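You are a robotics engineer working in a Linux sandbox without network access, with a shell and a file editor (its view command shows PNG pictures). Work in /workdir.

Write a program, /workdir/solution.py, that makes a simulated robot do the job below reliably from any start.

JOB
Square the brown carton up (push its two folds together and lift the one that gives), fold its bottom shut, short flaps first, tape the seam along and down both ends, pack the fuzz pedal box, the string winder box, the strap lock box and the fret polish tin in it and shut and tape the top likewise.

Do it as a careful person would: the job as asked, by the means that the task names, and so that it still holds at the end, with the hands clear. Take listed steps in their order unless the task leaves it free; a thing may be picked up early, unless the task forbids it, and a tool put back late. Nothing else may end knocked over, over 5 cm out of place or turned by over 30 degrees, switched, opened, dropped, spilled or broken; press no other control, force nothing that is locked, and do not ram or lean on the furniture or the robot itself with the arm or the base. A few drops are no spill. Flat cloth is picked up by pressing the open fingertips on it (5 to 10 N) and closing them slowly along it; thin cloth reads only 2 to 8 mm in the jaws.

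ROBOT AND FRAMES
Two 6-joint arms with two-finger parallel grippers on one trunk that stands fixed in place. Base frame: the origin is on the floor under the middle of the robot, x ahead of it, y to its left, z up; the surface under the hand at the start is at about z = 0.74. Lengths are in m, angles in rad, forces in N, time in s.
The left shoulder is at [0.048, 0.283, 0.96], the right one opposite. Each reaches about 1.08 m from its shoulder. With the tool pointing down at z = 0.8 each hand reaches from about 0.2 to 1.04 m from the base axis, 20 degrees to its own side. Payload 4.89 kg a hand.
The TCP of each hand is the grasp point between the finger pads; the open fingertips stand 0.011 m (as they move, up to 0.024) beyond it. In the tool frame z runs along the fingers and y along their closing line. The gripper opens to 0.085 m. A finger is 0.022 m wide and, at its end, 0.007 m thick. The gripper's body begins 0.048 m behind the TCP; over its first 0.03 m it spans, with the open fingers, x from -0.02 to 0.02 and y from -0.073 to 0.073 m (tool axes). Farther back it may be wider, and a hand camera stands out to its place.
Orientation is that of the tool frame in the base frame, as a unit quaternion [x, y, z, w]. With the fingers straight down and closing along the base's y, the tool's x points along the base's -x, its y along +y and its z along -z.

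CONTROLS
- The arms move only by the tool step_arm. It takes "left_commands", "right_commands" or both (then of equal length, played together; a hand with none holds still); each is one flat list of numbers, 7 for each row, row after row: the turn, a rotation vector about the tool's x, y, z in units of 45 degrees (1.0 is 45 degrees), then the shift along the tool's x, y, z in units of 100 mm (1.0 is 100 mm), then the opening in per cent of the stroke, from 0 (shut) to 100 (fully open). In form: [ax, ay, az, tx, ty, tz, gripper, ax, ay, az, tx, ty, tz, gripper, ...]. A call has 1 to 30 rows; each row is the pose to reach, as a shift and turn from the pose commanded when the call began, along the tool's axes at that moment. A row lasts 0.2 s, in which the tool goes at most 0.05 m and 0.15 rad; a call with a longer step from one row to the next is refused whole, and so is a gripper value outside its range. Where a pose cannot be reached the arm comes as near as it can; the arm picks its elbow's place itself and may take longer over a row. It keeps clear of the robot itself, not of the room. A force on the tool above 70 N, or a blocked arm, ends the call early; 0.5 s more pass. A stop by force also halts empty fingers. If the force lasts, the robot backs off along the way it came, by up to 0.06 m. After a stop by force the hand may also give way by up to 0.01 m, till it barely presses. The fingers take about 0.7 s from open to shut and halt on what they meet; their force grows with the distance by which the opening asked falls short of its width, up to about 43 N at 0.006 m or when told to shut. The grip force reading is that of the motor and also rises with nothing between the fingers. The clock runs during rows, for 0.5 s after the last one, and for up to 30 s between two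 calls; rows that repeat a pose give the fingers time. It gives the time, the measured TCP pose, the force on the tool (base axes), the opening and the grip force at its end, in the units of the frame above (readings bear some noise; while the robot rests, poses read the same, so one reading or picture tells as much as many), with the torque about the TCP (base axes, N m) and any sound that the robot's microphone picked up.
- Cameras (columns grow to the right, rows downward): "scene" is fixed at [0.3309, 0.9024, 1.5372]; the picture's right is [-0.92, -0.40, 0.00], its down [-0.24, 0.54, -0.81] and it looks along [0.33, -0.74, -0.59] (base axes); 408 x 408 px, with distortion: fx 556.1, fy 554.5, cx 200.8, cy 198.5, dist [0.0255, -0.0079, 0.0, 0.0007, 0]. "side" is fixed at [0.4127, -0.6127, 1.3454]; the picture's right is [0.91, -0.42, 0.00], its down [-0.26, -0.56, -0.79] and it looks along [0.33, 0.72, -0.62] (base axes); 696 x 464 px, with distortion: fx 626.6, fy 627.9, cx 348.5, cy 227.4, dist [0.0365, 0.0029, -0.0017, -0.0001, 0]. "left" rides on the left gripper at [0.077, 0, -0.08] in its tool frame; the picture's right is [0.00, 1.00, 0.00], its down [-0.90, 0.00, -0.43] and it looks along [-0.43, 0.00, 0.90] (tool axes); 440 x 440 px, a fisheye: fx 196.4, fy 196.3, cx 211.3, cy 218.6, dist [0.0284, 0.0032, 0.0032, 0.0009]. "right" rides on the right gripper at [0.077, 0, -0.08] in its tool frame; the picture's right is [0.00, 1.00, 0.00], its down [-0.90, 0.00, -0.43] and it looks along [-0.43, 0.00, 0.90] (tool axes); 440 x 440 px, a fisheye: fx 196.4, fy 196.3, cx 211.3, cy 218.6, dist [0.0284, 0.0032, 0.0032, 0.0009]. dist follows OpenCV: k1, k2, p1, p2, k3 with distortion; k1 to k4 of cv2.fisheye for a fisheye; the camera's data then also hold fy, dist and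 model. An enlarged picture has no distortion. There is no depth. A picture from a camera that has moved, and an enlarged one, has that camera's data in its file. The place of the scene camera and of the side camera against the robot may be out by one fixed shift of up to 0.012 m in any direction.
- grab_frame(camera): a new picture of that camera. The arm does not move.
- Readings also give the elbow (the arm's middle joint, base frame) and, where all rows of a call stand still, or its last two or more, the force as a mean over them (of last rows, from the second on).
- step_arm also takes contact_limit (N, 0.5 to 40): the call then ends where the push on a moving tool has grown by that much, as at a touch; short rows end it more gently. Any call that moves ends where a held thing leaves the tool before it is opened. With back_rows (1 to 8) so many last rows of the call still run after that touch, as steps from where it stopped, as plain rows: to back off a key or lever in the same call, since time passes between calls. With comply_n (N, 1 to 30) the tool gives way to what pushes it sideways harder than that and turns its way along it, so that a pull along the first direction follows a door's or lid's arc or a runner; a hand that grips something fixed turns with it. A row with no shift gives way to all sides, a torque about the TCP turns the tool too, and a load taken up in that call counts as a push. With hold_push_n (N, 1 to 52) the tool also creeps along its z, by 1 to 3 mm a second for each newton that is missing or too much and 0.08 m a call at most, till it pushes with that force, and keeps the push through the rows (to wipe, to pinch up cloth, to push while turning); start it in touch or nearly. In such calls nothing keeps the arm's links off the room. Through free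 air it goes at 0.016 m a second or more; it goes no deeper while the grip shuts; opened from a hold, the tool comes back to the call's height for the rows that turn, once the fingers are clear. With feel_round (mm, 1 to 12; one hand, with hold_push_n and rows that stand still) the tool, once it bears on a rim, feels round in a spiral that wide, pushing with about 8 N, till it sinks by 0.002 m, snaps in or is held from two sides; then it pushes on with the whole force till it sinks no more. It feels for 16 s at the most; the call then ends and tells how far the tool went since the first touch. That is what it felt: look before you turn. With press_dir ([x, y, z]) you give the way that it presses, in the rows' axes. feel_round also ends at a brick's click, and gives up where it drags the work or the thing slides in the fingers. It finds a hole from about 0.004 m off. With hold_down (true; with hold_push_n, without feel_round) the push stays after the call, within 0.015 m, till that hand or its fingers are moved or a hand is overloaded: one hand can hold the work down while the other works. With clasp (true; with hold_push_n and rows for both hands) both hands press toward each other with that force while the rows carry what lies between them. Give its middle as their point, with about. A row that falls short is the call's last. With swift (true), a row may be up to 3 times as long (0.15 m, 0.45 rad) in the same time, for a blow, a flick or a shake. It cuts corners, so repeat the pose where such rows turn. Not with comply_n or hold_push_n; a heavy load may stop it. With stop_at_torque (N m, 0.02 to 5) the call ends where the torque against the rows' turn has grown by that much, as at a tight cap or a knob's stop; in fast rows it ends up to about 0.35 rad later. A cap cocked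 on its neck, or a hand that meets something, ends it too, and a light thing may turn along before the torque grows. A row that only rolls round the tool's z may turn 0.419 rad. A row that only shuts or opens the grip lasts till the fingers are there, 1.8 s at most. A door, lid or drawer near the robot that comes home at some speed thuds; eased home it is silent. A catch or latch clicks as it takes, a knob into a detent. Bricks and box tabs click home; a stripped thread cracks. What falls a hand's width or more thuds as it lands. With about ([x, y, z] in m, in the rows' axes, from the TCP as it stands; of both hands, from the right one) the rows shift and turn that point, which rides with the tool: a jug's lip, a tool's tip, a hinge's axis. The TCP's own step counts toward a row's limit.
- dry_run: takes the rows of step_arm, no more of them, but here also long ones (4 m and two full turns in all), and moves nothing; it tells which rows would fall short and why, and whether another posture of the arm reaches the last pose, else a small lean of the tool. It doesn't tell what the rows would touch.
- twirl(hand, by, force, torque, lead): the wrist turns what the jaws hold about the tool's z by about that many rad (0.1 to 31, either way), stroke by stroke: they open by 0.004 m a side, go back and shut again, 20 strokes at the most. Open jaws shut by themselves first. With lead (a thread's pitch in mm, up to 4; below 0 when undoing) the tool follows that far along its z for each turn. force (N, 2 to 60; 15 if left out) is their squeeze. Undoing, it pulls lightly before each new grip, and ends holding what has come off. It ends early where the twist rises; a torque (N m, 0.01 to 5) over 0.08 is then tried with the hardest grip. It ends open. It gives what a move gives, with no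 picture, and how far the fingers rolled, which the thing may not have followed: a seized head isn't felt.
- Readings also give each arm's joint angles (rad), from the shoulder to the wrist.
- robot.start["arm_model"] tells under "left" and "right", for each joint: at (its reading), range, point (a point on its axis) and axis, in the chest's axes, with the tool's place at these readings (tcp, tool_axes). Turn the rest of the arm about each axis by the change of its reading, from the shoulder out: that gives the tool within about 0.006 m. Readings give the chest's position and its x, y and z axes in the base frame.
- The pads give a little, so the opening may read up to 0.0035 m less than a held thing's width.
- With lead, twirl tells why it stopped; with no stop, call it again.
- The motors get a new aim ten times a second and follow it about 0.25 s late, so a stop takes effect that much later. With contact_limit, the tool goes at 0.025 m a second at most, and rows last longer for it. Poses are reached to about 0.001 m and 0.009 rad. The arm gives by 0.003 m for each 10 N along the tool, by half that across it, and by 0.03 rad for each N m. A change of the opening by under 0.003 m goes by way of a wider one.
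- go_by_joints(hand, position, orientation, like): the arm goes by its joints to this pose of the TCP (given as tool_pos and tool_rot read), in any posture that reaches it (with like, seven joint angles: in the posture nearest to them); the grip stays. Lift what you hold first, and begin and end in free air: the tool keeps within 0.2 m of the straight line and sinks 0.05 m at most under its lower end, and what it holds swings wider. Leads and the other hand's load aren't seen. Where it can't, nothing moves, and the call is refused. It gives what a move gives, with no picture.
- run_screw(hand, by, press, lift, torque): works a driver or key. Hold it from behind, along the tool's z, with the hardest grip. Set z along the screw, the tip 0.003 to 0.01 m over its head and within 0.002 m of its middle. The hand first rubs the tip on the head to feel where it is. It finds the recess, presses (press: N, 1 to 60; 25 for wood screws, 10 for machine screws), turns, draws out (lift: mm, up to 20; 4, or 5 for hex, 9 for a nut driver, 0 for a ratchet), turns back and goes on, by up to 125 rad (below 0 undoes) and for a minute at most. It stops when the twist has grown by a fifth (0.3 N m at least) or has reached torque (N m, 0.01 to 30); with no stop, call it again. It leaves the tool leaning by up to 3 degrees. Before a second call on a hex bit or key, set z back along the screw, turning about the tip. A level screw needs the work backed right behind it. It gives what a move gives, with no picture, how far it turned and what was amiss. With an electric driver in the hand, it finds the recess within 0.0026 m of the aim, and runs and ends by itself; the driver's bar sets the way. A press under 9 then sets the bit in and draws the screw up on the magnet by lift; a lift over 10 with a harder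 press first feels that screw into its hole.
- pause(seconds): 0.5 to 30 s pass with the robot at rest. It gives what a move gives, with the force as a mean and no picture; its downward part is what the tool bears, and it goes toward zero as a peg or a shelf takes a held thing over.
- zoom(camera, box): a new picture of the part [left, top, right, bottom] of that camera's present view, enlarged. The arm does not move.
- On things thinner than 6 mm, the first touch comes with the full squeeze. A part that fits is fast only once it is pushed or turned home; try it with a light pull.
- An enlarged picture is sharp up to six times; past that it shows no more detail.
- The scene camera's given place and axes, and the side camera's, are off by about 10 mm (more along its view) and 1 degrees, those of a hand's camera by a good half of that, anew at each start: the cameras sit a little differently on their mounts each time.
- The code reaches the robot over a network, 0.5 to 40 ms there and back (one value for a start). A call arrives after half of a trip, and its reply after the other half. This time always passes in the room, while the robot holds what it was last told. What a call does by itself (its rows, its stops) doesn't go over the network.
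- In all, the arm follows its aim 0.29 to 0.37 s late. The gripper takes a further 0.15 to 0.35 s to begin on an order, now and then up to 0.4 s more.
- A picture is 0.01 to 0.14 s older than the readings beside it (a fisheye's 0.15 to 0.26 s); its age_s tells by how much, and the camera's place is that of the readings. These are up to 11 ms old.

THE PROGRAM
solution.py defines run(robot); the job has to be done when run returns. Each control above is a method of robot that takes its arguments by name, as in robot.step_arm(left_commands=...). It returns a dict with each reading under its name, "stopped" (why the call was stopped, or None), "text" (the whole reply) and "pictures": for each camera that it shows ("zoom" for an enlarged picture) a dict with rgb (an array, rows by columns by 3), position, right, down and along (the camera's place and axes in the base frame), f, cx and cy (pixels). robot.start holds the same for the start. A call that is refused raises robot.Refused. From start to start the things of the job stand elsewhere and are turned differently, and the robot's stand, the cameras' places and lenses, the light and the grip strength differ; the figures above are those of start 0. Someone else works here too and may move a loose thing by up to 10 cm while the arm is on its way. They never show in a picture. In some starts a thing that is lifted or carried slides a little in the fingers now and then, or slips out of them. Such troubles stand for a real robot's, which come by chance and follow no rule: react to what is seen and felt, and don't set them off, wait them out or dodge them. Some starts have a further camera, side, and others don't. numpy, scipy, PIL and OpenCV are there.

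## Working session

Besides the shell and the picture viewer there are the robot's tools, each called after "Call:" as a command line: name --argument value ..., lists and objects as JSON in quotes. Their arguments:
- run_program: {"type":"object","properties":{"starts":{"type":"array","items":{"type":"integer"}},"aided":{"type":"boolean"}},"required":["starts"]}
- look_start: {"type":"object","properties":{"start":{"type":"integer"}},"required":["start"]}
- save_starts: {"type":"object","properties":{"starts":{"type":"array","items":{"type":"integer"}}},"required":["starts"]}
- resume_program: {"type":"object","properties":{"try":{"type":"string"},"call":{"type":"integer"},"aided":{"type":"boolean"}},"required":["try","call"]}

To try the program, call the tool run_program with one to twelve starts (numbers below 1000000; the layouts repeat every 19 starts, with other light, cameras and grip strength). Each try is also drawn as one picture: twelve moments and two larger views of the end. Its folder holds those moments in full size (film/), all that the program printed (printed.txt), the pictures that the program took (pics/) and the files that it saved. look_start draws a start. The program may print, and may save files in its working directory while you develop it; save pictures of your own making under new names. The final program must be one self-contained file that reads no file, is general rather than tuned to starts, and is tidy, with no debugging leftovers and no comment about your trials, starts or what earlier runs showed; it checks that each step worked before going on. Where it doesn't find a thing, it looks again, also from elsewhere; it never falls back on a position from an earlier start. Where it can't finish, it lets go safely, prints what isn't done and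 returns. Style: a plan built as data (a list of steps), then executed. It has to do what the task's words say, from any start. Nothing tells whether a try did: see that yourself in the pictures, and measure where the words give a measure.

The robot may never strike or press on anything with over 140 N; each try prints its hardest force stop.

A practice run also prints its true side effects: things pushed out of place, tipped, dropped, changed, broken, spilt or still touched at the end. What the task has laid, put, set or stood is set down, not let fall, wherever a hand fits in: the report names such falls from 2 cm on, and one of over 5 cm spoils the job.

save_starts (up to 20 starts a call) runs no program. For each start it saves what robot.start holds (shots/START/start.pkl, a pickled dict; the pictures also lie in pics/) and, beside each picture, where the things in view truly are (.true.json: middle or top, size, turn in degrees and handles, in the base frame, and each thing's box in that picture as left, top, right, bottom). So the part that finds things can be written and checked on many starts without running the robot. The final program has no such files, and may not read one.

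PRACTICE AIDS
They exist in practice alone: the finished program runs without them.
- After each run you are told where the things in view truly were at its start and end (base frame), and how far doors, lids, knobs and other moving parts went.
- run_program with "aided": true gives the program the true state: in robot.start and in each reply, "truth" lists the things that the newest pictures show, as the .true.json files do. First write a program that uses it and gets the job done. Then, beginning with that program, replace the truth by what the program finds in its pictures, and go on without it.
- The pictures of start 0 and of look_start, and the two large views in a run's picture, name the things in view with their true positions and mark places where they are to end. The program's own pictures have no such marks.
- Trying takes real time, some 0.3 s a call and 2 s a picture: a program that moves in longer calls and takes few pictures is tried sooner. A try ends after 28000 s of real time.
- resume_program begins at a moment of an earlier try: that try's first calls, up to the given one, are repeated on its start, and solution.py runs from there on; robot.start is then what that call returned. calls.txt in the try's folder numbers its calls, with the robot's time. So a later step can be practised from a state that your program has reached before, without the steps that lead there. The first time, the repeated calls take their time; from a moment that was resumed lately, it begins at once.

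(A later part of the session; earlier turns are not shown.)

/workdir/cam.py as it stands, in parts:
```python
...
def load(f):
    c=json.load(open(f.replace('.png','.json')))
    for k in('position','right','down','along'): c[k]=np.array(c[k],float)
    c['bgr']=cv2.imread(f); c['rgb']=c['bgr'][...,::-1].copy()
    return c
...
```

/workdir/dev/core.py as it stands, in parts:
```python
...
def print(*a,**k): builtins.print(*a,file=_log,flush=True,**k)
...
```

```bash
cd /workdir && cat src/d_job.py
```

```text
# ---------------------------------------------------------------- the job

SEAM_YAW = -13          # suits both arms while the gun is drawn along the seam


class Job:
    def __init__(self, robot):
        self.arms = Arms(robot)
        self.eyes = Eyes(self.arms)
        self.edge = None            # x of the bench's near edge
        self.lane = None            # y of the free strip between the gun and the things to pack
        self.carton = None
        self.gun = None             # where it lies, or lay
        self.in_hand = None         # the right TCP in the gun's frame while it is held
        self.items = {}             # where those lie that are still to be packed

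    # ---- getting about

    def route(self, hand, goal):
        """Poses that lead to the goal over the top of the carton."""
        level = BENCH + max(0.13, self.carton.height() + 0.06)
        ends = (self.arms.aim[hand], goal)
        return [drawn_in(hand, raised(T, max(0, level - T[2, 3]))) for T in ends] + [goal]

    def go(self, left=None, right=None, grips=None):
        goals = {h: self.route(h, T) for h, T in zip(HANDS, (left, right)) if T is not None}
        self.arms.travel(**goals, grips=grips)

    def lookout(self, hand):
        """Where a hand waits, with the carton in its camera's view."""
        s, c = SIDE[hand], self.carton
        target = np.array([*c.frame()[:2, 3], BENCH + c.height() - 0.05])
        return drawn_in(hand, self.eyes.facing(target, target + [-0.12, 0.19 * s, 0.25]))

    def park(self, *hands):
        self.go(**{h: self.lookout(h) for h in hands})

    def inspect(self, hands=HANDS, **expected):
        """Look at the carton, which should now be as given."""
        self.carton = self.carton._replace(**expected)
        self.park(*hands)
        self.carton = self.eyes.carton(self.carton, hands)

    # ---- squaring up

    def survey(self):
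        self.arms.travel(**{h: self.eyes.facing([0.75, y, BENCH], [0.55, 1.4 * y + 0.1, 1.2])
                            for h, y in zip(HANDS, (0.05, -0.3))})
        self.edge, self.carton, self.gun, self.items = self.eyes.bench()
        self.lane = self.gun[1, 3] + 0.333

    def draw_clear(self):
        """Slide the flat carton to where both hands have room at its folds."""
        arms, goal = self.arms, on_bench(self.edge + 0.07, self.lane, 0)
        flat = self.carton.base()
        tips = {}
        for hand, y in zip(HANDS, (0.05, -0.16)):
            toward = azimuth(shoulder(hand) - at(flat, [0, y, 0]))
            tips[hand] = easiest(hand, [[F @ place([0, y, 0.012], upright(180, lean, toward), [0, 0, tip(0)])
                                         for F in (flat, goal)] for lean in (0, 10, 20, 30)])
        self.go(**{h: raised(tips[h][0], 0.015) for h in HANDS}, grips=dict.fromkeys(HANDS, 0))
        for hand in HANDS:
            if not arms.touch(hand, raised(tips[hand][0], -0.014)):
                raise Trouble("the fingers did not meet the flat carton")
            arms.press(hand, -Z, 5)
        arms.must(**{h: [blend(flat, goal, s) @ inv(flat) @ arms.aim[h] for s in (0.33, 0.67, 1)] for h in HANDS},
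                  speed=0.05, rest=2)
        self.inspect(x=goal[0, 3], y=goal[1, 3], yaw=0)

    def calibrate(self):
        """Learn how the hand cameras sit from several views of the flat carton."""
        middle = self.carton.frame()[:3, 3]
        views = []
        for hand in HANDS:
            s = SIDE[hand]
            for offset, camera in (([-0.12, 0.14 * s, 0.27], 180), ([-0.03, 0.10 * s, 0.24], 75 * s),
                                   ([-0.10, -0.02 * s, 0.24], -100 * s)):
                self.go(**{hand: drawn_in(hand, self.eyes.facing(middle, middle + offset, camera))})
                views.append(self.eyes.picture(hand, middle, 0.23))
            self.park(hand)
        self.carton = self.eyes.calibrate(self.carton, views)

    def square_up(self):
        """Push the folds together, lift the right one and bend it past square, as it springs back."""
        arms, flat = self.arms, self.carton.base()
        wide = {"left": fold_stop(flat, 2, -0.012), "right": fold_push(flat, 2, -0.012)}
        self.go(**{h: raised(wide[h], 0.03) for h in HANDS}, grips={"left": 0, "right": 30})
        arms.must(**wide, speed=0.05)
        for opened, push in ((2, 0.006), (6, 0.008), (9, 0.011), (9, 0.014), (18, 0.010), (30, 0.005)):
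            arms.must(left=fold_stop(flat, opened, push), right=fold_push(flat, opened, push), speed=0.025, rest=2)
            if DEBUG: log([t['now'] for t in arms.reply['truth'] if 'wall' in t['name']])
        if arms.force("left")[1] > 18:
            raise Trouble("the right fold did not give")
        slid = {a: flat @ shift(0, np.interp(a, [30, 70], [0, -0.03]), 0) for a in (45, 60, 72, 85)}
        arms.must(left=[fold_stop(F, a, 0.002) for a, F in slid.items()],
                  right=[fold_push(F, a, 0.004) for a, F in slid.items()], speed=0.04, rest=2)
        flat = slid[85]
        self.carton = self.carton._replace(x=flat[0, 3], y=flat[1, 3], skew=5)
        arms.travel(left=[shift(0, 0.02, 0.06) @ arms.aim["left"], shift(-0.08, 0.18, 0) @ self.lookout("left")])
        for part in (range(92, 110, 8), range(116, 133, 8), (139, 145)):
            arms.must(right=[fold_push(flat, a, np.interp(a, [100, 125], [0.004, 0.001])) for a in part], speed=0.04, rest=3)
            if DEBUG: log([t['now'] for t in arms.reply['truth'] if 'wall' in t['name']])
        arms.must(right=[fold_push(flat, a, np.interp(a, [80, 130], [-0.008, 0])) for a in range(136, 70, -8)], speed=0.06)
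        self.inspect(skew=0)

    # ---- turning the carton

    def quarter_turn(self, half, offset, after):
        """Clasp the carton's sides and tip its near end up, so that it comes to stand at `after`."""
        arms, start = self.arms, self.carton.frame()
        corners = np.vstack([at(inv(start) @ P, half_size * list(product((-1, 1), repeat=3)))
                             for P, half_size in self.carton.panels()])
        grip = shift(start[:3, 3]) @ turn(Z, self.carton.yaw) @ shift(offset)
        carried = []
        for s in np.linspace(0, 1, 9):
            T = turn(Z, (after[2] - self.carton.yaw) * s) @ turn(grip[:3, 1], 90 * s) @ shift(-start[:3, 3]) @ start
            x, y = start[:2, 3] * (1 - s) + np.array(after[:2]) * s
            carried.append(shift(x, y, BENCH + 0.012 - at(T, corners)[:, 2].min()) @ T @ inv(start) @ grip)
        lean = {"left": 45, "right": 40}
        wide = {h: grip @ clasp(h, half, lean[h], -0.025) for h in HANDS}
        self.go(**{h: shift(0, 0.02 * SIDE[h], 0.05) @ wide[h] for h in HANDS}, grips=dict.fromkeys(HANDS, 60))
        arms.travel(**wide)
        arms.must(**{h: grip @ clasp(h, half, lean[h], 0.005) for h in HANDS}, speed=0.03, rest=3)
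        arms.must(**{h: [T @ clasp(h, half, lean[h], 0.005) for T in carried] for h in HANDS}, rate=0.3, rest=2)
        down = raised(carried[-1], -0.0125)
        arms.must(**{h: down @ clasp(h, half, lean[h], 0.005) for h in HANDS}, speed=0.02, rest=2)
        arms.must(**{h: [down @ clasp(h, half, lean[h], -0.012), raised(down, 0.04) @ clasp(h, half, lean[h], -0.04)]
                     for h in HANDS}, speed=0.05)

    def stand_up(self):
        x = self.edge + 0.125
        self.quarter_turn(LENGTH / 2 + CARD, [0, 0, 0], (x, self.lane, 0))
        self.carton = Carton("flaps", x, self.lane, -90)
        self.inspect()

    def turn_over(self):
        for stance, offset in (("end", [0, 0, 0]), ("bottom", [-0.02, 0, 0])):
            after = (self.edge + 0.11, self.lane, 0)
            self.quarter_turn(WIDTH / 2 + CARD, offset, after)
            self.carton = Carton(stance, *after)
            self.inspect()

    def slide_to(self, x, y, yaw):
        """Pinch the upright long flap on the right and slide the carton by it."""
        arms, c = self.arms, self.carton
        options = []
        for camera, lean in product((-90, 90), (0, 15, 30)):
            pinch = inv(c.base()) @ c.crease("right") @ turn(Y, -c.right) @ place(
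                [0, 0, FLAP - 0.012], upright(camera, lean, -90))
            options.append([blend(c.base(), on_bench(x, y, yaw), s) @ pinch for s in np.linspace(0, 1, 7)])
        way = easiest("right", options)
        self.go(right=raised(way[0], 0.05), grips={"right": 45})
        arms.must(right=way[0], speed=0.06)
        arms.fingers("right", 0)
        arms.must(right=[raised(T, 0.002) for T in way] + way[-1:], speed=0.06, rate=0.4, rest=2)
        arms.fingers("right", 30)
        arms.nudge("right", 0, 0, 0.05)
        self.inspect(x=x, y=y, yaw=yaw)

    def set_for_taping(self):
        self.slide_to(self.edge + 0.125, self.lane, SEAM_YAW)

    def set_for_packing(self):
        room = min(T[1, 3] - item.size[0] / 2 for item, T in self.items.items()) - WIDTH / 2 - 0.045
        self.slide_to(self.edge + 0.07, min(room, self.lane + 0.08), 0)

    # ---- folding

    def ride(self, hand, name, folds, attitudes, hold=0.055):
        """Take a flap by its edge and fold it in along its arc."""
        crease = self.carton.crease(name)
        way = easiest(hand, [[riding(crease, a, attitude(a), hold) for a in folds] for attitude in attitudes])
        self.go(**{hand: backed(way[0], 0.02)}, grips={hand: 0})
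        if not self.arms.touch(hand, backed(way[0], -0.006)):
            raise Trouble("the fingers missed the %s flap" % name)
        self.arms.must(**{hand: way}, speed=0.04, rest=2)

    def fold_shut(self):
        arms = self.arms
        for name, camera in (("far", 180), ("near", 0)):
            folds = np.linspace(getattr(self.carton, name), 120, 17)
            self.ride("right", name, folds, [lambda a, k=k: upright(camera, k) for k in (5, 15, 25)], 0.05)
            arms.nudge("right", 0, 0, 0.08)
        self.inspect(near=66, far=66)
        c = self.carton
        spread = c.top() @ place([0, -0.04, -0.004], upright(-90), [0, 0, tip(100)])
        self.go(right=raised(spread, 0.06), grips={"right": 100})
        arms.must(right=raised(spread, -0.003), speed=0.04, rest=2)
        outward = [lambda a, k=k: upright(0, np.interp(a, [0, 55], [k, max(35, k + 5)])) for k in (20, 30, 40)]
        self.ride("left", "left", np.linspace(c.left, 90, 16), outward, 0.04)
        arms.press("left", -Z, 12)
        arms.nudge("right", 0, 0, 0.11)
        self.ride("right", "right", np.linspace(c.right, 90, 16), outward)
        arms.must(**{h: shift(0, 0.04 * SIDE[h], 0.06) @ arms.aim[h] for h in HANDS}, speed=0.05)
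        self.inspect(near=85, far=85, left=43, right=43)

    # ---- taping

    def take_gun(self):
        arms = self.arms
        self.go(right=self.eyes.facing(at(self.gun, ROLL * 0.6), at(self.gun, ROLL * 0.6) + [-0.1, 0, 0.28]),
                grips={"right": 80})
        self.gun = self.eyes.gun(self.gun)
        grasp = self.gun @ GUN_GRASP
        self.go(right=backed(grasp, 0.07))
        arms.must(right=grasp, speed=0.06)
        arms.fingers("right", 0)
        self.in_hand = GUN_GRASP
        arms.must(right=raised(grasp, 0.06), speed=0.06)

    def put_gun_back(self):
        arms = self.arms
        grasp = self.gun @ self.in_hand
        arms.travel(right=[raised(grasp, 0.25), raised(grasp, 0.02)])
        arms.touch("right", raised(grasp, -0.008), 3)
        arms.fingers("right", 70)
        arms.must(right=backed(arms.aim["right"], 0.07))
        self.in_hand = None

    def tape(self):
        arms, top = self.arms, self.carton.top()
        wall, height = LENGTH / 2 + CARD, ROLLER_RADIUS

        def gun(x, z, lead):
            return top @ gun_upright(x, z, lead) @ self.in_hand

        def roll(stations, way, newtons, give):
            """Roll through the stations, each time correcting how hard the roller bears."""
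            way = top[:3, :3] @ way
            for station in stations:
                arms.must(right=shift(bias) @ gun(*station), speed=0.04, rest=3)
                missing = newtons + (arms.force("right") - weight) @ way
                bias[:] += way * np.clip(missing * give, -0.004, 0.004)

        straddle = easiest("left", [[raised(top, dz) @ place([-0.06, 0, 0], upright(180, k), [0.011, 0, tip(68)])
                                     for dz in (0.075, 0.004)] for k in (35, 45)])
        self.go(left=straddle[0], grips={"left": 68})
        arms.must(left=straddle[1], speed=0.04)
        arms.press("left", -Z, 20)
        arms.travel(right=[raised(self.gun, 0.25) @ self.in_hand, shift(0, -0.1, 0) @ gun(wall + 0.03, 0.05, 13),
                           gun(wall + 0.03, 0.05, 13), gun(wall + 0.03, -0.047, 13)])
        weight = arms.force("right")
        if not arms.touch("right", gun(wall, -0.047, 13), 2.5):
            raise Trouble("the roller did not meet the far wall")
        bias = arms.aim["right"][:3, 3] - gun(wall + height, -0.047, 13)[:3, 3]
        roll([(wall + height - 0.002, z, lead) for z, lead in ((-0.047, 13), (-0.025, 15), (-0.003, 18))], -X, 4, 0.001)
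        arms.must(right=[shift(bias) @ gun(wall + 0.009 * cos(a), 0.009 * sin(a), 22) for a in (20, 45, 70)], speed=0.03)
        roll([(x, height - 0.003, lead) for x, lead in ((0.098, 22), (0.07, 10), (0.035, 3), (0.0, 0))], -Z, 5, 0.0004)
        side = top @ place([0, 0.058, 0], upright(105, 45), [0.011, 0, tip(0)])
        arms.must(left=shift(-0.01, 0, 0.03) @ arms.aim["left"], speed=0.05)
        arms.travel(left=[shift(-0.04, 0.1, 0.02) @ arms.aim["left"], shift(0, 0.03, 0.04) @ side, raised(side, 0.012)],
                    grips={"left": 0})
        arms.touch("left", raised(side, -0.008), 5)
        arms.press("left", -Z, 14)
        roll([(x, height - 0.003, lead) for x, lead in ((0, 0), (-0.035, 5), (-0.07, 17), (-0.098, 30))], -Z, 5, 0.0004)
        arms.must(right=[shift(bias) @ gun(-wall - 0.009 * sin(a), 0.009 * cos(a), 32 + a / 4) for a in (20, 45, 70)],
                  speed=0.03)
        roll([(-wall - height + 0.003, z, 54) for z in (-0.006, -0.018, -0.035, -0.056)], X, 4.5, 0.001)
        arms.heard = ""
        for lead in (46, 42, 38, 35, 32):
            blade = max(0, 0.0256 * cos(lead) - 0.0118 * sin(lead) - height)
            arms.must(right=shift(bias) @ gun(-wall - height + 0.003 - blade, -0.056, lead), rate=0.2, rest=2)
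            if "snap" in arms.heard:
                break
        arms.must(right=[gun(-wall - 0.045, -0.056, 45), gun(-wall - 0.06, 0.06, 30)], speed=0.08)
        arms.nudge("left", 0, 0.02, 0.05)
        self.carton = self.carton._replace(near=90, far=90, left=90, right=90)
        self.park("left")

    # ---- packing

    def pack(self, item):
        arms = self.arms
        spot = self.items[item][:3, 3]
        self.go(left=drawn_in("left", self.eyes.facing(spot, spot + [-0.1, 0.03, 0.26])))
        lying = self.eyes.item(item, self.items[item])
        grasp, way = packing_poses(item, lying, self.carton)
        opening = min(100, (item.size[1] + 0.024) / 0.00085)
        self.go(left=backed(grasp, 0.06), grips={"left": opening})
        arms.must(left=grasp, speed=0.06)
        arms.fingers("left", 0)
        arms.must(left=raised(grasp, 0.05), speed=0.08)
        self.go(left=way[0])
        arms.must(left=way[1:], speed=0.07, rest=2)
        arms.touch("left", raised(way[-1], -0.016), 2)
        arms.fingers("left", (item.size[1] + 0.006) / 0.00085)
        arms.must(left=way[::-1], speed=0.07)
        del self.items[item]
        self.inspect(["left"])


def packing_poses(item, lying, carton):
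    """Where the left hand takes an item, and the way on which it lowers it into its corner.

    The knuckles only just fit between the long flaps, so the hand keeps them in the middle
    and tilts to bring the item to its side.
    """
    length, width, height = item.size
    floor = carton.base() @ shift(0, 0, 2 * CARD)
    tips = max(0.009, height - 0.02)
    x = item.end * (LENGTH / 2 - 0.008 - length / 2)
    y = item.row * (WIDTH / 2 - 0.004 - max(width / 2 * cos(20), (width / 2 + 0.014) * cos(20) - (tips + 0.007) * sin(20)))
    tilted = floor @ shift(x, y, 0.01 + width / 2 * sin(20)) @ turn(X, 20 * item.row)
    options = []
    for lean in (12, 18, 24) if item.end > 0 else (0, 5, 10):
        off = 0 if item.end > 0 else max(0, -0.043 + 0.14 * sin(lean) - x)
        hold = place([off, 0, tips + 0.011 * sin(lean)], upright(180 if item.end > 0 else 0, lean, 180), [0, 0, tip(55)])
        way = [floor @ shift(x, 0, z) @ hold for z in (0.18, 0.065)] + [tilted @ hold]
        for yaw, roll in product(range(0, 360, 15 if item.round else 180), (0, -10, 10, -20, 20)):
            grasp = lying @ turn(Z, yaw) @ shift(0, 0, width / 2 * sin(abs(roll))) @ turn(X, roll) @ hold
            options.append((abs(roll) + lean / 3, [grasp, backed(grasp, 0.06)] + way))
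    best = easiest("left", [poses for _, poses in sorted(options, key=lambda option: option[0])])
    return best[0], best[2:]


PLAN = [
    ("look the bench over", Job.survey),
    ("slide the flat carton into the clear", Job.draw_clear),
    ("check the cameras", Job.calibrate),
    ("square the carton up", Job.square_up),
    ("stand it bottom up", Job.stand_up),
    ("turn it for taping", Job.set_for_taping),
    ("fold the bottom shut", Job.fold_shut),
    ("take the tape gun", Job.take_gun),
    ("tape the bottom", Job.tape),
    ("put the tape gun back", Job.put_gun_back),
    ("turn the carton over", Job.turn_over),
    ("slide it toward the things to pack", Job.set_for_packing),
    *(("pack the " + item.name, Job.pack, item) for item in ITEMS),
    ("slide it back for taping", Job.set_for_taping),
    ("fold the top shut", Job.fold_shut),
    ("take the tape gun", Job.take_gun),
    ("tape the top", Job.tape),
    ("put the tape gun back", Job.put_gun_back),
]


def run(robot):
    job = Job(robot)
    for what, step, *args in PLAN:
        step(job, *args)
```

```bash
cd /workdir && cat dv/harness.py mk lg dv/x1.py
```

```text
# ================================================================ development only
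import pickle as _pk, base64 as _b64, sys as _sys, traceback as _tb, time as _time
from scipy.optimize import least_squares as _lsq
DEBUG = True
np.set_printoptions(precision=3, suppress=True, linewidth=200)
_log = open('log.txt', 'w')
def log(*a): _log.write(' '.join(map(str, a)) + '\n'); _log.flush()
def fm(v, n=0): return '(' + ','.join(f'{x:.{n}f}' for x in np.ravel(v)) + ')'
def fc(c): return f'{c.stance} {c.x*1000:.0f},{c.y*1000:.0f} y{c.yaw:.1f} s{c.skew:.1f} f{fm(c[5:])}'
def _line():
    f = _sys._getframe(); out = []
    while f:
        if f.f_code.co_filename == _line.__code__.co_filename and JOB0 <= f.f_lineno <= JOB1 and f.f_code.co_name not in ('go', 'park'):
            out.append(f'{f.f_code.co_name[:6]}:{f.f_lineno-JOB0+1}')
        f = f.f_back
    return out[0] if out else ''
_SKIP = ('time', 'tool_pos', 'tool_rot', 'ft_force', 'ft_torque', 'finger_gap', 'gripper_force', 'joint angles', 'elbow', 'chest position', 'chest axes', 'mean force', 'stops so far')
class Spy:
    def __init__(s, robot, n):
        s.r = robot; s.n = n; s.start = robot.start; s.Refused = robot.Refused; s.truths = []; s.shots = []
    def __getattr__(s, name):
        f = getattr(s.r, name)
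        def call(**kw):
            o = f(**kw); s.n += 1
            if name in ('zoom', 'grab_frame'):
                s.truths.append(o.get('truth')); s.shots.append(s.n)
            else:
                m = ''
                for h in HANDS:
                    if h + '_commands' in kw or name != 'step_arm':
                        F = o.get(h + '_mean force', o[h + '_ft_force'])
                        m += f" {h[0]}{fm(np.array(o[h+'_tool_pos'])*1000)} F{fm(F,1)} g{o[h+'_finger_gap']*1000:.0f}"
                log(f"[{s.n}] {_line()}{m}")
                for ln in o['text'].split('\n'):
                    if ln and ln.split(':')[0].replace('left_', '').replace('right_', '') not in _SKIP and 'joints allow' not in ln:
                        log('    >>', 'touch' if 'changed by as much as was asked' in ln else ln[:260])
            return o
        return call
def merged(truths):
    out = {}
    for tr in truths:
        for t in tr or []: out[t['name']] = t
    return out
def true_carton(tr, g):
    walls = [t['centre'] for n, t in tr.items() if n == 'brown carton' or n.endswith(' wall')]
    flaps = [t for n, t in tr.items() if n.endswith(' flap')]
    if not walls: return None
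    names = list(HINGE)
    def pts(c): return np.array([c.wall(n)[:3, 3] for n in names] + [at(c.wall(n), [0, 0, e * HINGE[n]]) for e in (1, -1) for n in names])
    P = np.array(walls + [t['pivot'] for t in flaps]); best = None
    for dyaw, dx, dy in [(0, 0, 0)] + list(product((-25, 0, 25), (-.04, .04), (-.04, .04))):
        c = g._replace(yaw=g.yaw + dyaw, x=g.x + dx, y=g.y + dy)
        for _ in range(3):
            D = np.linalg.norm(pts(c)[None] - P[:, None], axis=2); D[:len(walls), 4:] = 9; D[len(walls):, :4] = 9; k = D.argmin(1)
            mk = lambda v: g._replace(x=v[0], y=v[1], yaw=v[2], skew=v[3])
            r = _lsq(lambda v: np.r_[(pts(mk(v))[k] - P).ravel(), (v[3] - g.skew) * 1e-5], [c.x, c.y, c.yaw, c.skew], x_scale=[.01, .01, 5, 5]); c = mk(r.x)
        if best is None or r.cost < best[0]: best = (r.cost, c, k)
        if r.cost < 2e-5: break
    cost, c, k = best; low = {}
    for t, j in zip(flaps, k[len(walls):]):
        if j < 8: c = c._replace(**{names[j - 4]: t['now']})
        else: low[names[j - 8][0]] = t['now']
    true_carton.note = f'rms{np.sqrt(2*cost/len(P))*1000:.1f} tilt{tr["brown carton"]["tilt"] if "brown carton" in tr else "?"} low{low}'
    return c
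def true_gun(tr):
    t = tr.get('red tape gun')
    return t and shift(t['handles'][0]) @ turn(Z, t['yaw'])
def true_item(tr, i):
    t = tr.get(i.name)
    return t and on_bench(*t['centre'][:2], t['yaw'])
_RealEyes = Eyes
class Eyes(_RealEyes):
    def keep(s, kind, **d):
        spy = s.arms.robot; d.update(kind=kind, truth=merged(spy.truths), views=[dict(v.__dict__) for v in s.views], shots=spy.shots, mount=dict(s.mount))
        _pk.dump({k: tuple(v) if isinstance(v, tuple) else v for k, v in d.items()}, open(f'look_{spy.n:03d}.pkl', 'wb'))
        spy.truths = []; spy.shots = []; s.views = []; return d['truth']
    def picture(s, *a):
        v = _RealEyes.picture(s, *a); s.__dict__.setdefault('views', []).append(v); return v
    def bench(s):
        for h in HANDS: s.picture(h, [0.75, {'left': .05, 'right': -.3}[h], BENCH], 2)
        s.arms.robot.truths.append(s.arms.robot.start.get('truth')); tr = s.keep('bench')
        t = tr['brown carton']; c = Carton('side', *t['centre'][:2], t['yaw'] + 90, 88)
        knob = min(t['centre'][0] for tt in [s.arms.robot.start['truth']] for t in tt if t['name'] == 'bridge saddle')
        items = {i: true_item(tr, i) for i in ITEMS}
        log('   SEEN', fc(c), 'edge', knob + .06, 'gun', fm(true_gun(tr)[:3, 3], 3))
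        return knob + .06, c, true_gun(tr), items
    def carton(s, g, hands):
        for h in hands: s.picture(h, g.frame()[:3, 3] + Z * (g.height() / 2 - .05) * (g.stance == 'flaps'), .23 if g.skew > 45 else .18)
        tr = s.keep('carton', guess=g); c = true_carton(tr, g)
        log('   GUESS', fc(g), '\n   TRUE ', fc(c), true_carton.note)
        for i in ITEMS:
            t = tr.get(i.name)
            if t and np.abs(at(inv(c.base()), t['centre'])[:2]).max() < .1: log('     in:', i.name[:6], fm(at(inv(c.base()), t['centre']) * 1000), f"y{wrap(t['yaw']-c.yaw,180):.0f} t{t['tilt']}")
        return c
    def calibrate(s, g, views): return true_carton(s.keep('calibrate', guess=g), g)
    def gun(s, g):
        s.picture('right', at(g, ROLL * .6), .2); return true_gun(s.keep('gun', guess=g))
    def item(s, i, g):
        s.picture('left', g[:3, 3], .15); return true_item(s.keep('item', guess=g, item=i), i)
def _pack(job):
    d = {k: v for k, v in job.__dict__.items() if k not in ('arms', 'eyes')}
    d['carton'] = tuple(d['carton']); d['items'] = {i.name: T for i, T in d['items'].items()}
    if 'packed' in d: d['packed'] = {i.name: T for i, T in d['packed'].items()}
    return dict(job=d, aim=job.arms.aim, grip=job.arms.grip, eyes={k: v for k, v in job.eyes.__dict__.items() if k not in ('arms', 'views')})
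def run(robot):
    st = _pk.loads(_b64.b64decode(STATE)) if STATE else None
    spy = Spy(robot, st['n'] if st else 0)
    if st:
        job = Job.__new__(Job); job.__dict__.update(st['job']); job.arms = Arms(spy); job.arms.aim = st['aim']; job.arms.grip = st['grip']
        job.eyes = Eyes.__new__(Eyes); job.eyes.__dict__.update(st['eyes']); job.eyes.arms = job.arms
        job.carton = Carton(*job.carton); job.items = {i: job.items[i.name] for i in ITEMS if i.name in job.items}
    else: job = Job(spy)
    t0 = _time.time()
    for k, (what, step, *args) in enumerate(PLAN):
        if k < (st['step'] if st else 0): continue
        if k > LAST: break
        log(f'== {k} {what} ({_time.time()-t0:.0f} s)')
        try: step(job, *args)
        except Exception:
            log(_tb.format_exc()[-700:]); return
        _pk.dump(dict(_pack(job), n=spy.n, step=k + 1), open(f'state_{k+1:02d}.pkl', 'wb'))
    log(f'== end ({_time.time()-t0:.0f} s)')
#!/usr/bin/env python3
"""mk [LAST [RUN STEP]]: build a development solution.py; mk final: the plain one"""
import sys,glob,pickle,base64,os,py_compile
os.chdir('/workdir'); a=sys.argv[1:]
parts=[open(f'src/{f}.py').read() for f in('a_base','b_model','c_eyes','d_job')]; s=''.join(parts)
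if a[:1]!=['final']:
    j0=''.join(parts[:3]).count('\n')+1; state=''
    if len(a)>1:
        d=glob.glob(f'runs/{int(a[1]):03d}_*')[0]; raw=open(f'{d}/state_{int(a[2]):02d}.pkl','rb').read(); state=base64.b64encode(raw).decode()
        print('resume',os.path.basename(d),'call',pickle.loads(raw)['n'])
    s+=open('dv/harness.py').read()+f"JOB0,JOB1={j0},{j0+parts[3].count(chr(10))}\nLAST={a[0] if a else 99}\nSTATE='{state}'\n"
    if os.environ.get('X'): s+=open(os.environ['X']).read()
open('solution.py','w').write(s); py_compile.compile('solution.py',doraise=True)
#!/bin/bash
# lg [npics] [cols] [height]: log of the last run and a montage of its last pictures (G=glob)
cd /workdir; d=$(ls -d runs/* | tail -1); echo $d $(tail -1 $d/calls.txt); cut -c1-${W:-200} $d/log.txt | sed 's/red tape gun.*//' | grep -vE "${V:-^$}"
[ -n "$1" ] && python3 mont.py v/a.png ${2:-4} ${3:-320} $(ls $d/pics/*.png | grep -E "${G:-.}" | tail -$1); true
def crack_test(self):
    arms, flat = self.arms, self.carton.base()
    w = round(self.items[WINDER][0,3],3)
    zl, zr = {0.904:(.003,.008),0.815:(.003,.006),0.897:(.003,.010),0.858:(.0015,.008),0.89:(.005,.008)}[w]
    log(zl,zr)
    L=lambda sq: flat@place([0,.1-sq,zl],upright(90,8 if zl>.002 else 4),[-.011,0,tip(40)])
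    R=lambda sq,up=0: flat@place([0,-.24+sq,zr+up],upright(-90,12),[-.011,0,tip(30)])
    self.go(left=raised(L(-.008),.05),right=raised(R(-.01),.05),grips=dict(left=40,right=30))
    arms.travel(left=raised(L(-.008),.004),right=raised(R(-.01),.004))
    arms.must(left=L(-.008),right=R(-.01),rest=2)
    log('corners',fm(at(inv(flat)@arms.pose('left'),[-.011,0,tip(40)])*1000,1),fm(at(inv(flat)@arms.pose('right'),[-.011,0,tip(30)])*1000,1))
    for sq,up in [(.005,0),(.005,.018)]+[(s,.018) for s in np.arange(.007,.024,.002)]:
        arms.must(left=L(sq),right=R(sq,up),speed=.025,rest=2)
        th=[t['now'] for t in arms.reply['truth'] if 'wall' in t['name']]; log(th[:1])
        if 4<th[0]<176 or arms.force('left')[1]>58: break
    log('corners',fm(at(inv(flat)@arms.pose('left'),[-.011,0,tip(40)])*1000,1),fm(at(inv(flat)@arms.pose('right'),[-.011,0,tip(30)])*1000,1))
    for a,sq in((18,.006),(30,.003),(45,.002)):
        arms.must(left=L(sq),right=R(sq+.14*(1-cos(a)),.14*sin(a)-.005),speed=.03,rest=2); log([t['now'] for t in arms.reply['truth'] if 'wall' in t['name']][:1])
    arms.must(right=[R(sq+.14*(1-cos(a)),.14*sin(a)-.005) for a,sq in((35,-.002),(25,-.004),(15,-.008),(15,-.02))],speed=.04,rest=2); log([t['now'] for t in arms.reply['truth'] if 'wall' in t['name']][:1])
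PLAN[1]=('crack',crack_test)
```

View /workdir/start0/pics/000_side.png

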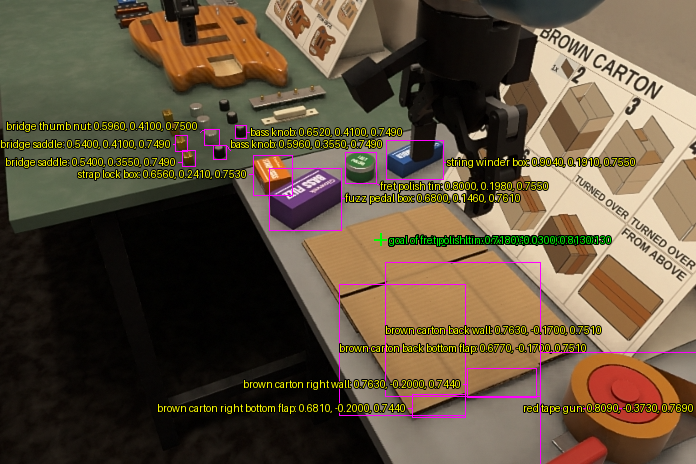

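```bash
cd /workdir && cat runs/035_start5/log.txt | cut -c1-200; cat runs/032_start0/log.txt | cut -c1-200 | head -70; python3 -c "
import json
L=json.load(open('layouts.json')); print(type(L)); print(json.dumps(L[0] if isinstance(L,list) else L['0'])[:1500])"
```

```text
== 0 look the bench over (0 s)
[1] survey:47 l(646,160,1145) F(0.2,-0.5,0.3) g85 r(646,-318,1146) F(0.1,-0.1,0.3) g85
   SEEN side 763,-80 y0.0 s88.0 f(0,0,0,0) edge 0.6000000000000001 gun (0.717,-0.448,0.769)
== 1 crack (6 s)
0.003 0.01
[4]  l(763,42,814) F(-0.1,0.0,0.0) g34 r(762,-346,819) F(0.2,-0.1,-0.1) g26
[5]  l(763,42,767) F(0.0,-0.0,0.0) g34 r(763,-346,775) F(-0.2,-0.3,-0.3) g26
[6]  l(763,42,764) F(-0.7,-0.8,1.9) g34 r(763,-345,770) F(0.2,0.0,0.1) g26
corners (0.0,108.0,3.6) (-0.0,-249.4,9.8)
[7]  l(763,33,765) F(-0.9,11.7,2.5) g34 r(764,-335,770) F(-0.2,-11.5,-0.3) g26
[2.1]
[8]  l(763,33,765) F(-0.0,11.2,2.1) g34 r(763,-335,788) F(-0.1,-9.9,0.4) g26
[4.7]
corners (0.2,99.2,3.8) (0.3,-239.3,27.7)
[9]  l(764,33,765) F(-1.1,15.1,2.0) g34 r(763,-328,810) F(-0.5,-15.6,2.9) g26
[18.5]
[10]  l(764,34,764) F(0.4,9.3,2.2) g34 r(763,-317,836) F(0.3,-7.2,2.1) g26
[30.3]
[11]  l(764,34,764) F(2.1,5.0,3.0) g34 r(764,-295,865) F(-0.6,-5.0,2.2) g26
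[45.7]
[12]  r(763,-351,801) F(0.0,-0.1,0.1) g26
[16.0]
== end (43 s)
== 0 look the bench over (0 s)
[1] survey:47 l(645,156,1145) F(0.3,-0.7,0.4) g85 r(647,-318,1146) F(-0.1,-0.2,0.3) g85
   SEEN side 763,-30 y0.0 s88.0 f(0,0,0,0) edge 0.6000000000000001 gun (0.717,-0.398,0.769)
== 1 slide the flat carton into the clear (4 s)
[4] draw_c:61 l(762,23,791) F(-0.0,-0.5,-0.3) g0 r(761,-188,789) F(0.3,0.3,-0.1) g0
[5] draw_c:63 l(763,20,773) F(0.3,0.4,0.8) g0
    >> touch
[6] draw_c:65 l(763,20,773) F(0.1,-0.3,0.4) g0
[7] draw_c:65 l(764,21,773) F(-1.1,0.1,3.6) g0
[8] draw_c:65 l(764,21,773) F(-0.9,0.4,3.7) g0
[9] draw_c:65 l(764,20,773) F(-1.5,1.3,4.9) g0
[10] draw_c:63 r(763,-189,776) F(-0.2,0.1,1.0) g0
    >> touch
[11] draw_c:65 r(763,-189,776) F(0.1,-0.1,0.1) g0
[12] draw_c:65 r(763,-189,776) F(-0.1,-0.0,2.2) g0
[13] draw_c:65 r(763,-189,776) F(1.2,0.5,5.4) g0
[14] draw_c:66 l(670,-14,774) F(1.3,-0.0,3.4) g0 r(671,-224,776) F(2.4,1.5,8.0) g0
[15] inspec:41 l(645,28,909) F(-0.1,-0.1,0.2) g0 r(645,-297,909) F(-0.1,-0.0,-0.0) g0
   GUESS side 670,-65 y0.0 s88.0 f(0,0,0,0) 
   TRUE  side 679,-63 y0.8 s87.7 f(-0,0,0,0) rms0.5 tilt0 low{'f': 0.0, 'n': -0.0, 'r': 0.0}
== 2 check the cameras (58 s)
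[18] calibr:78 l(654,-16,963) F(0.1,-0.0,0.2) g0
[20] calibr:78 l(636,-125,928) F(-0.1,-0.1,-0.1) g0
[21] calibr:78 l(636,-125,928) F(0.1,0.4,0.1) g0
[23] calibr:78 l(614,-72,919) F(-0.4,0.4,0.3) g0
[24] calibr:78 l(614,-72,919) F(0.1,0.1,-0.1) g0
[26] calibr:80 l(655,28,905) F(-0.1,-0.0,0.0) g0
[27] calibr:78 r(654,-251,962) F(0.0,0.2,-0.1) g0
[29] calibr:78 r(636,-142,928) F(-0.1,0.2,0.1) g0
[30] calibr:78 r(636,-142,928) F(0.2,-0.1,0.3) g0
[32] calibr:78 r(614,-192,918) F(0.6,-0.5,0.7) g0
[33] calibr:78 r(614,-192,918) F(-0.0,0.1,-0.3) g0
[35] calibr:80 r(654,-297,905) F(-0.1,0.2,-0.1) g0
== 3 square the carton up (134 s)
[36] square:86 l(679,62,791) F(0.1,-0.1,-0.5) g52 r(681,-297,799) F(0.1,-0.1,-0.4) g51
[37] square:88 l(677,64,762) F(0.1,0.6,0.2) g52 r(682,-298,768) F(0.2,0.5,0.2) g51
[38] square:89 l(676,46,762) F(0.3,2.8,0.1) g52 r(682,-283,768) F(-0.0,-2.8,-0.7) g51
[39] square:92 l(677,42,763) F(-0.5,47.2,-3.1) g51 r(684,-225,907) F(0.2,-57.1,31.2) g60
[40] square:97 l(675,72,815) F(0.3,47.8,-21.7) g51
[41] square:98 l(668,54,977) F(0.0,-0.1,-1.3) g51
    >> heard: thud
    >> stopped in row 12 (right hand): the held thing left the tool; the commanded pose is now the measured one
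ion.py", line 465, in park
    self.go(**{h: self.lookout(h) for h in hands})
    ~~~~~~~^^^^^^^^^^^^^^^^^^^^^^^^^^^^^^^^^^^^^^^
  File "solution.py", line 456, in go
    self.arms.travel(**goals, grips=grips)
    ~~~~~~~~~~~~~~~~^^^^^^^^^^^^^^^^^^^^^^
  File "solution.py", line 243, in travel
    self.must(**ways, grips=grips, speed=0.2, rate=0.7, rest=2)
    ~~~~~~~~~^^^^^^^^^^^^^^^^^^^^^^^^^^^^^^^^^^^^^^^^^^^^^^^^^^
  File "solution.py", line 234, in must
    raise Trouble("a move was cut short: %s" % (self.reply["stopped"] or "out of reach"))
<run_path>.Trouble: a move was cut short: stopped in row 12 (right hand): the held thing left the tool; the commanded pose is now the measured one

<class 'list'>
{"off": [0, 0], "C": [0.763, -0.03, 0.0], "G": [0.717, -0.398, 5.0], "fuzz pedal box": [0.68, 0.146, -159.0], "string winder box": [0.904, 0.191, -164.0], "strap lock box": [0.656, 0.241, -92.0], "fret polish tin": [0.8, 0.198, -60.0]}
```

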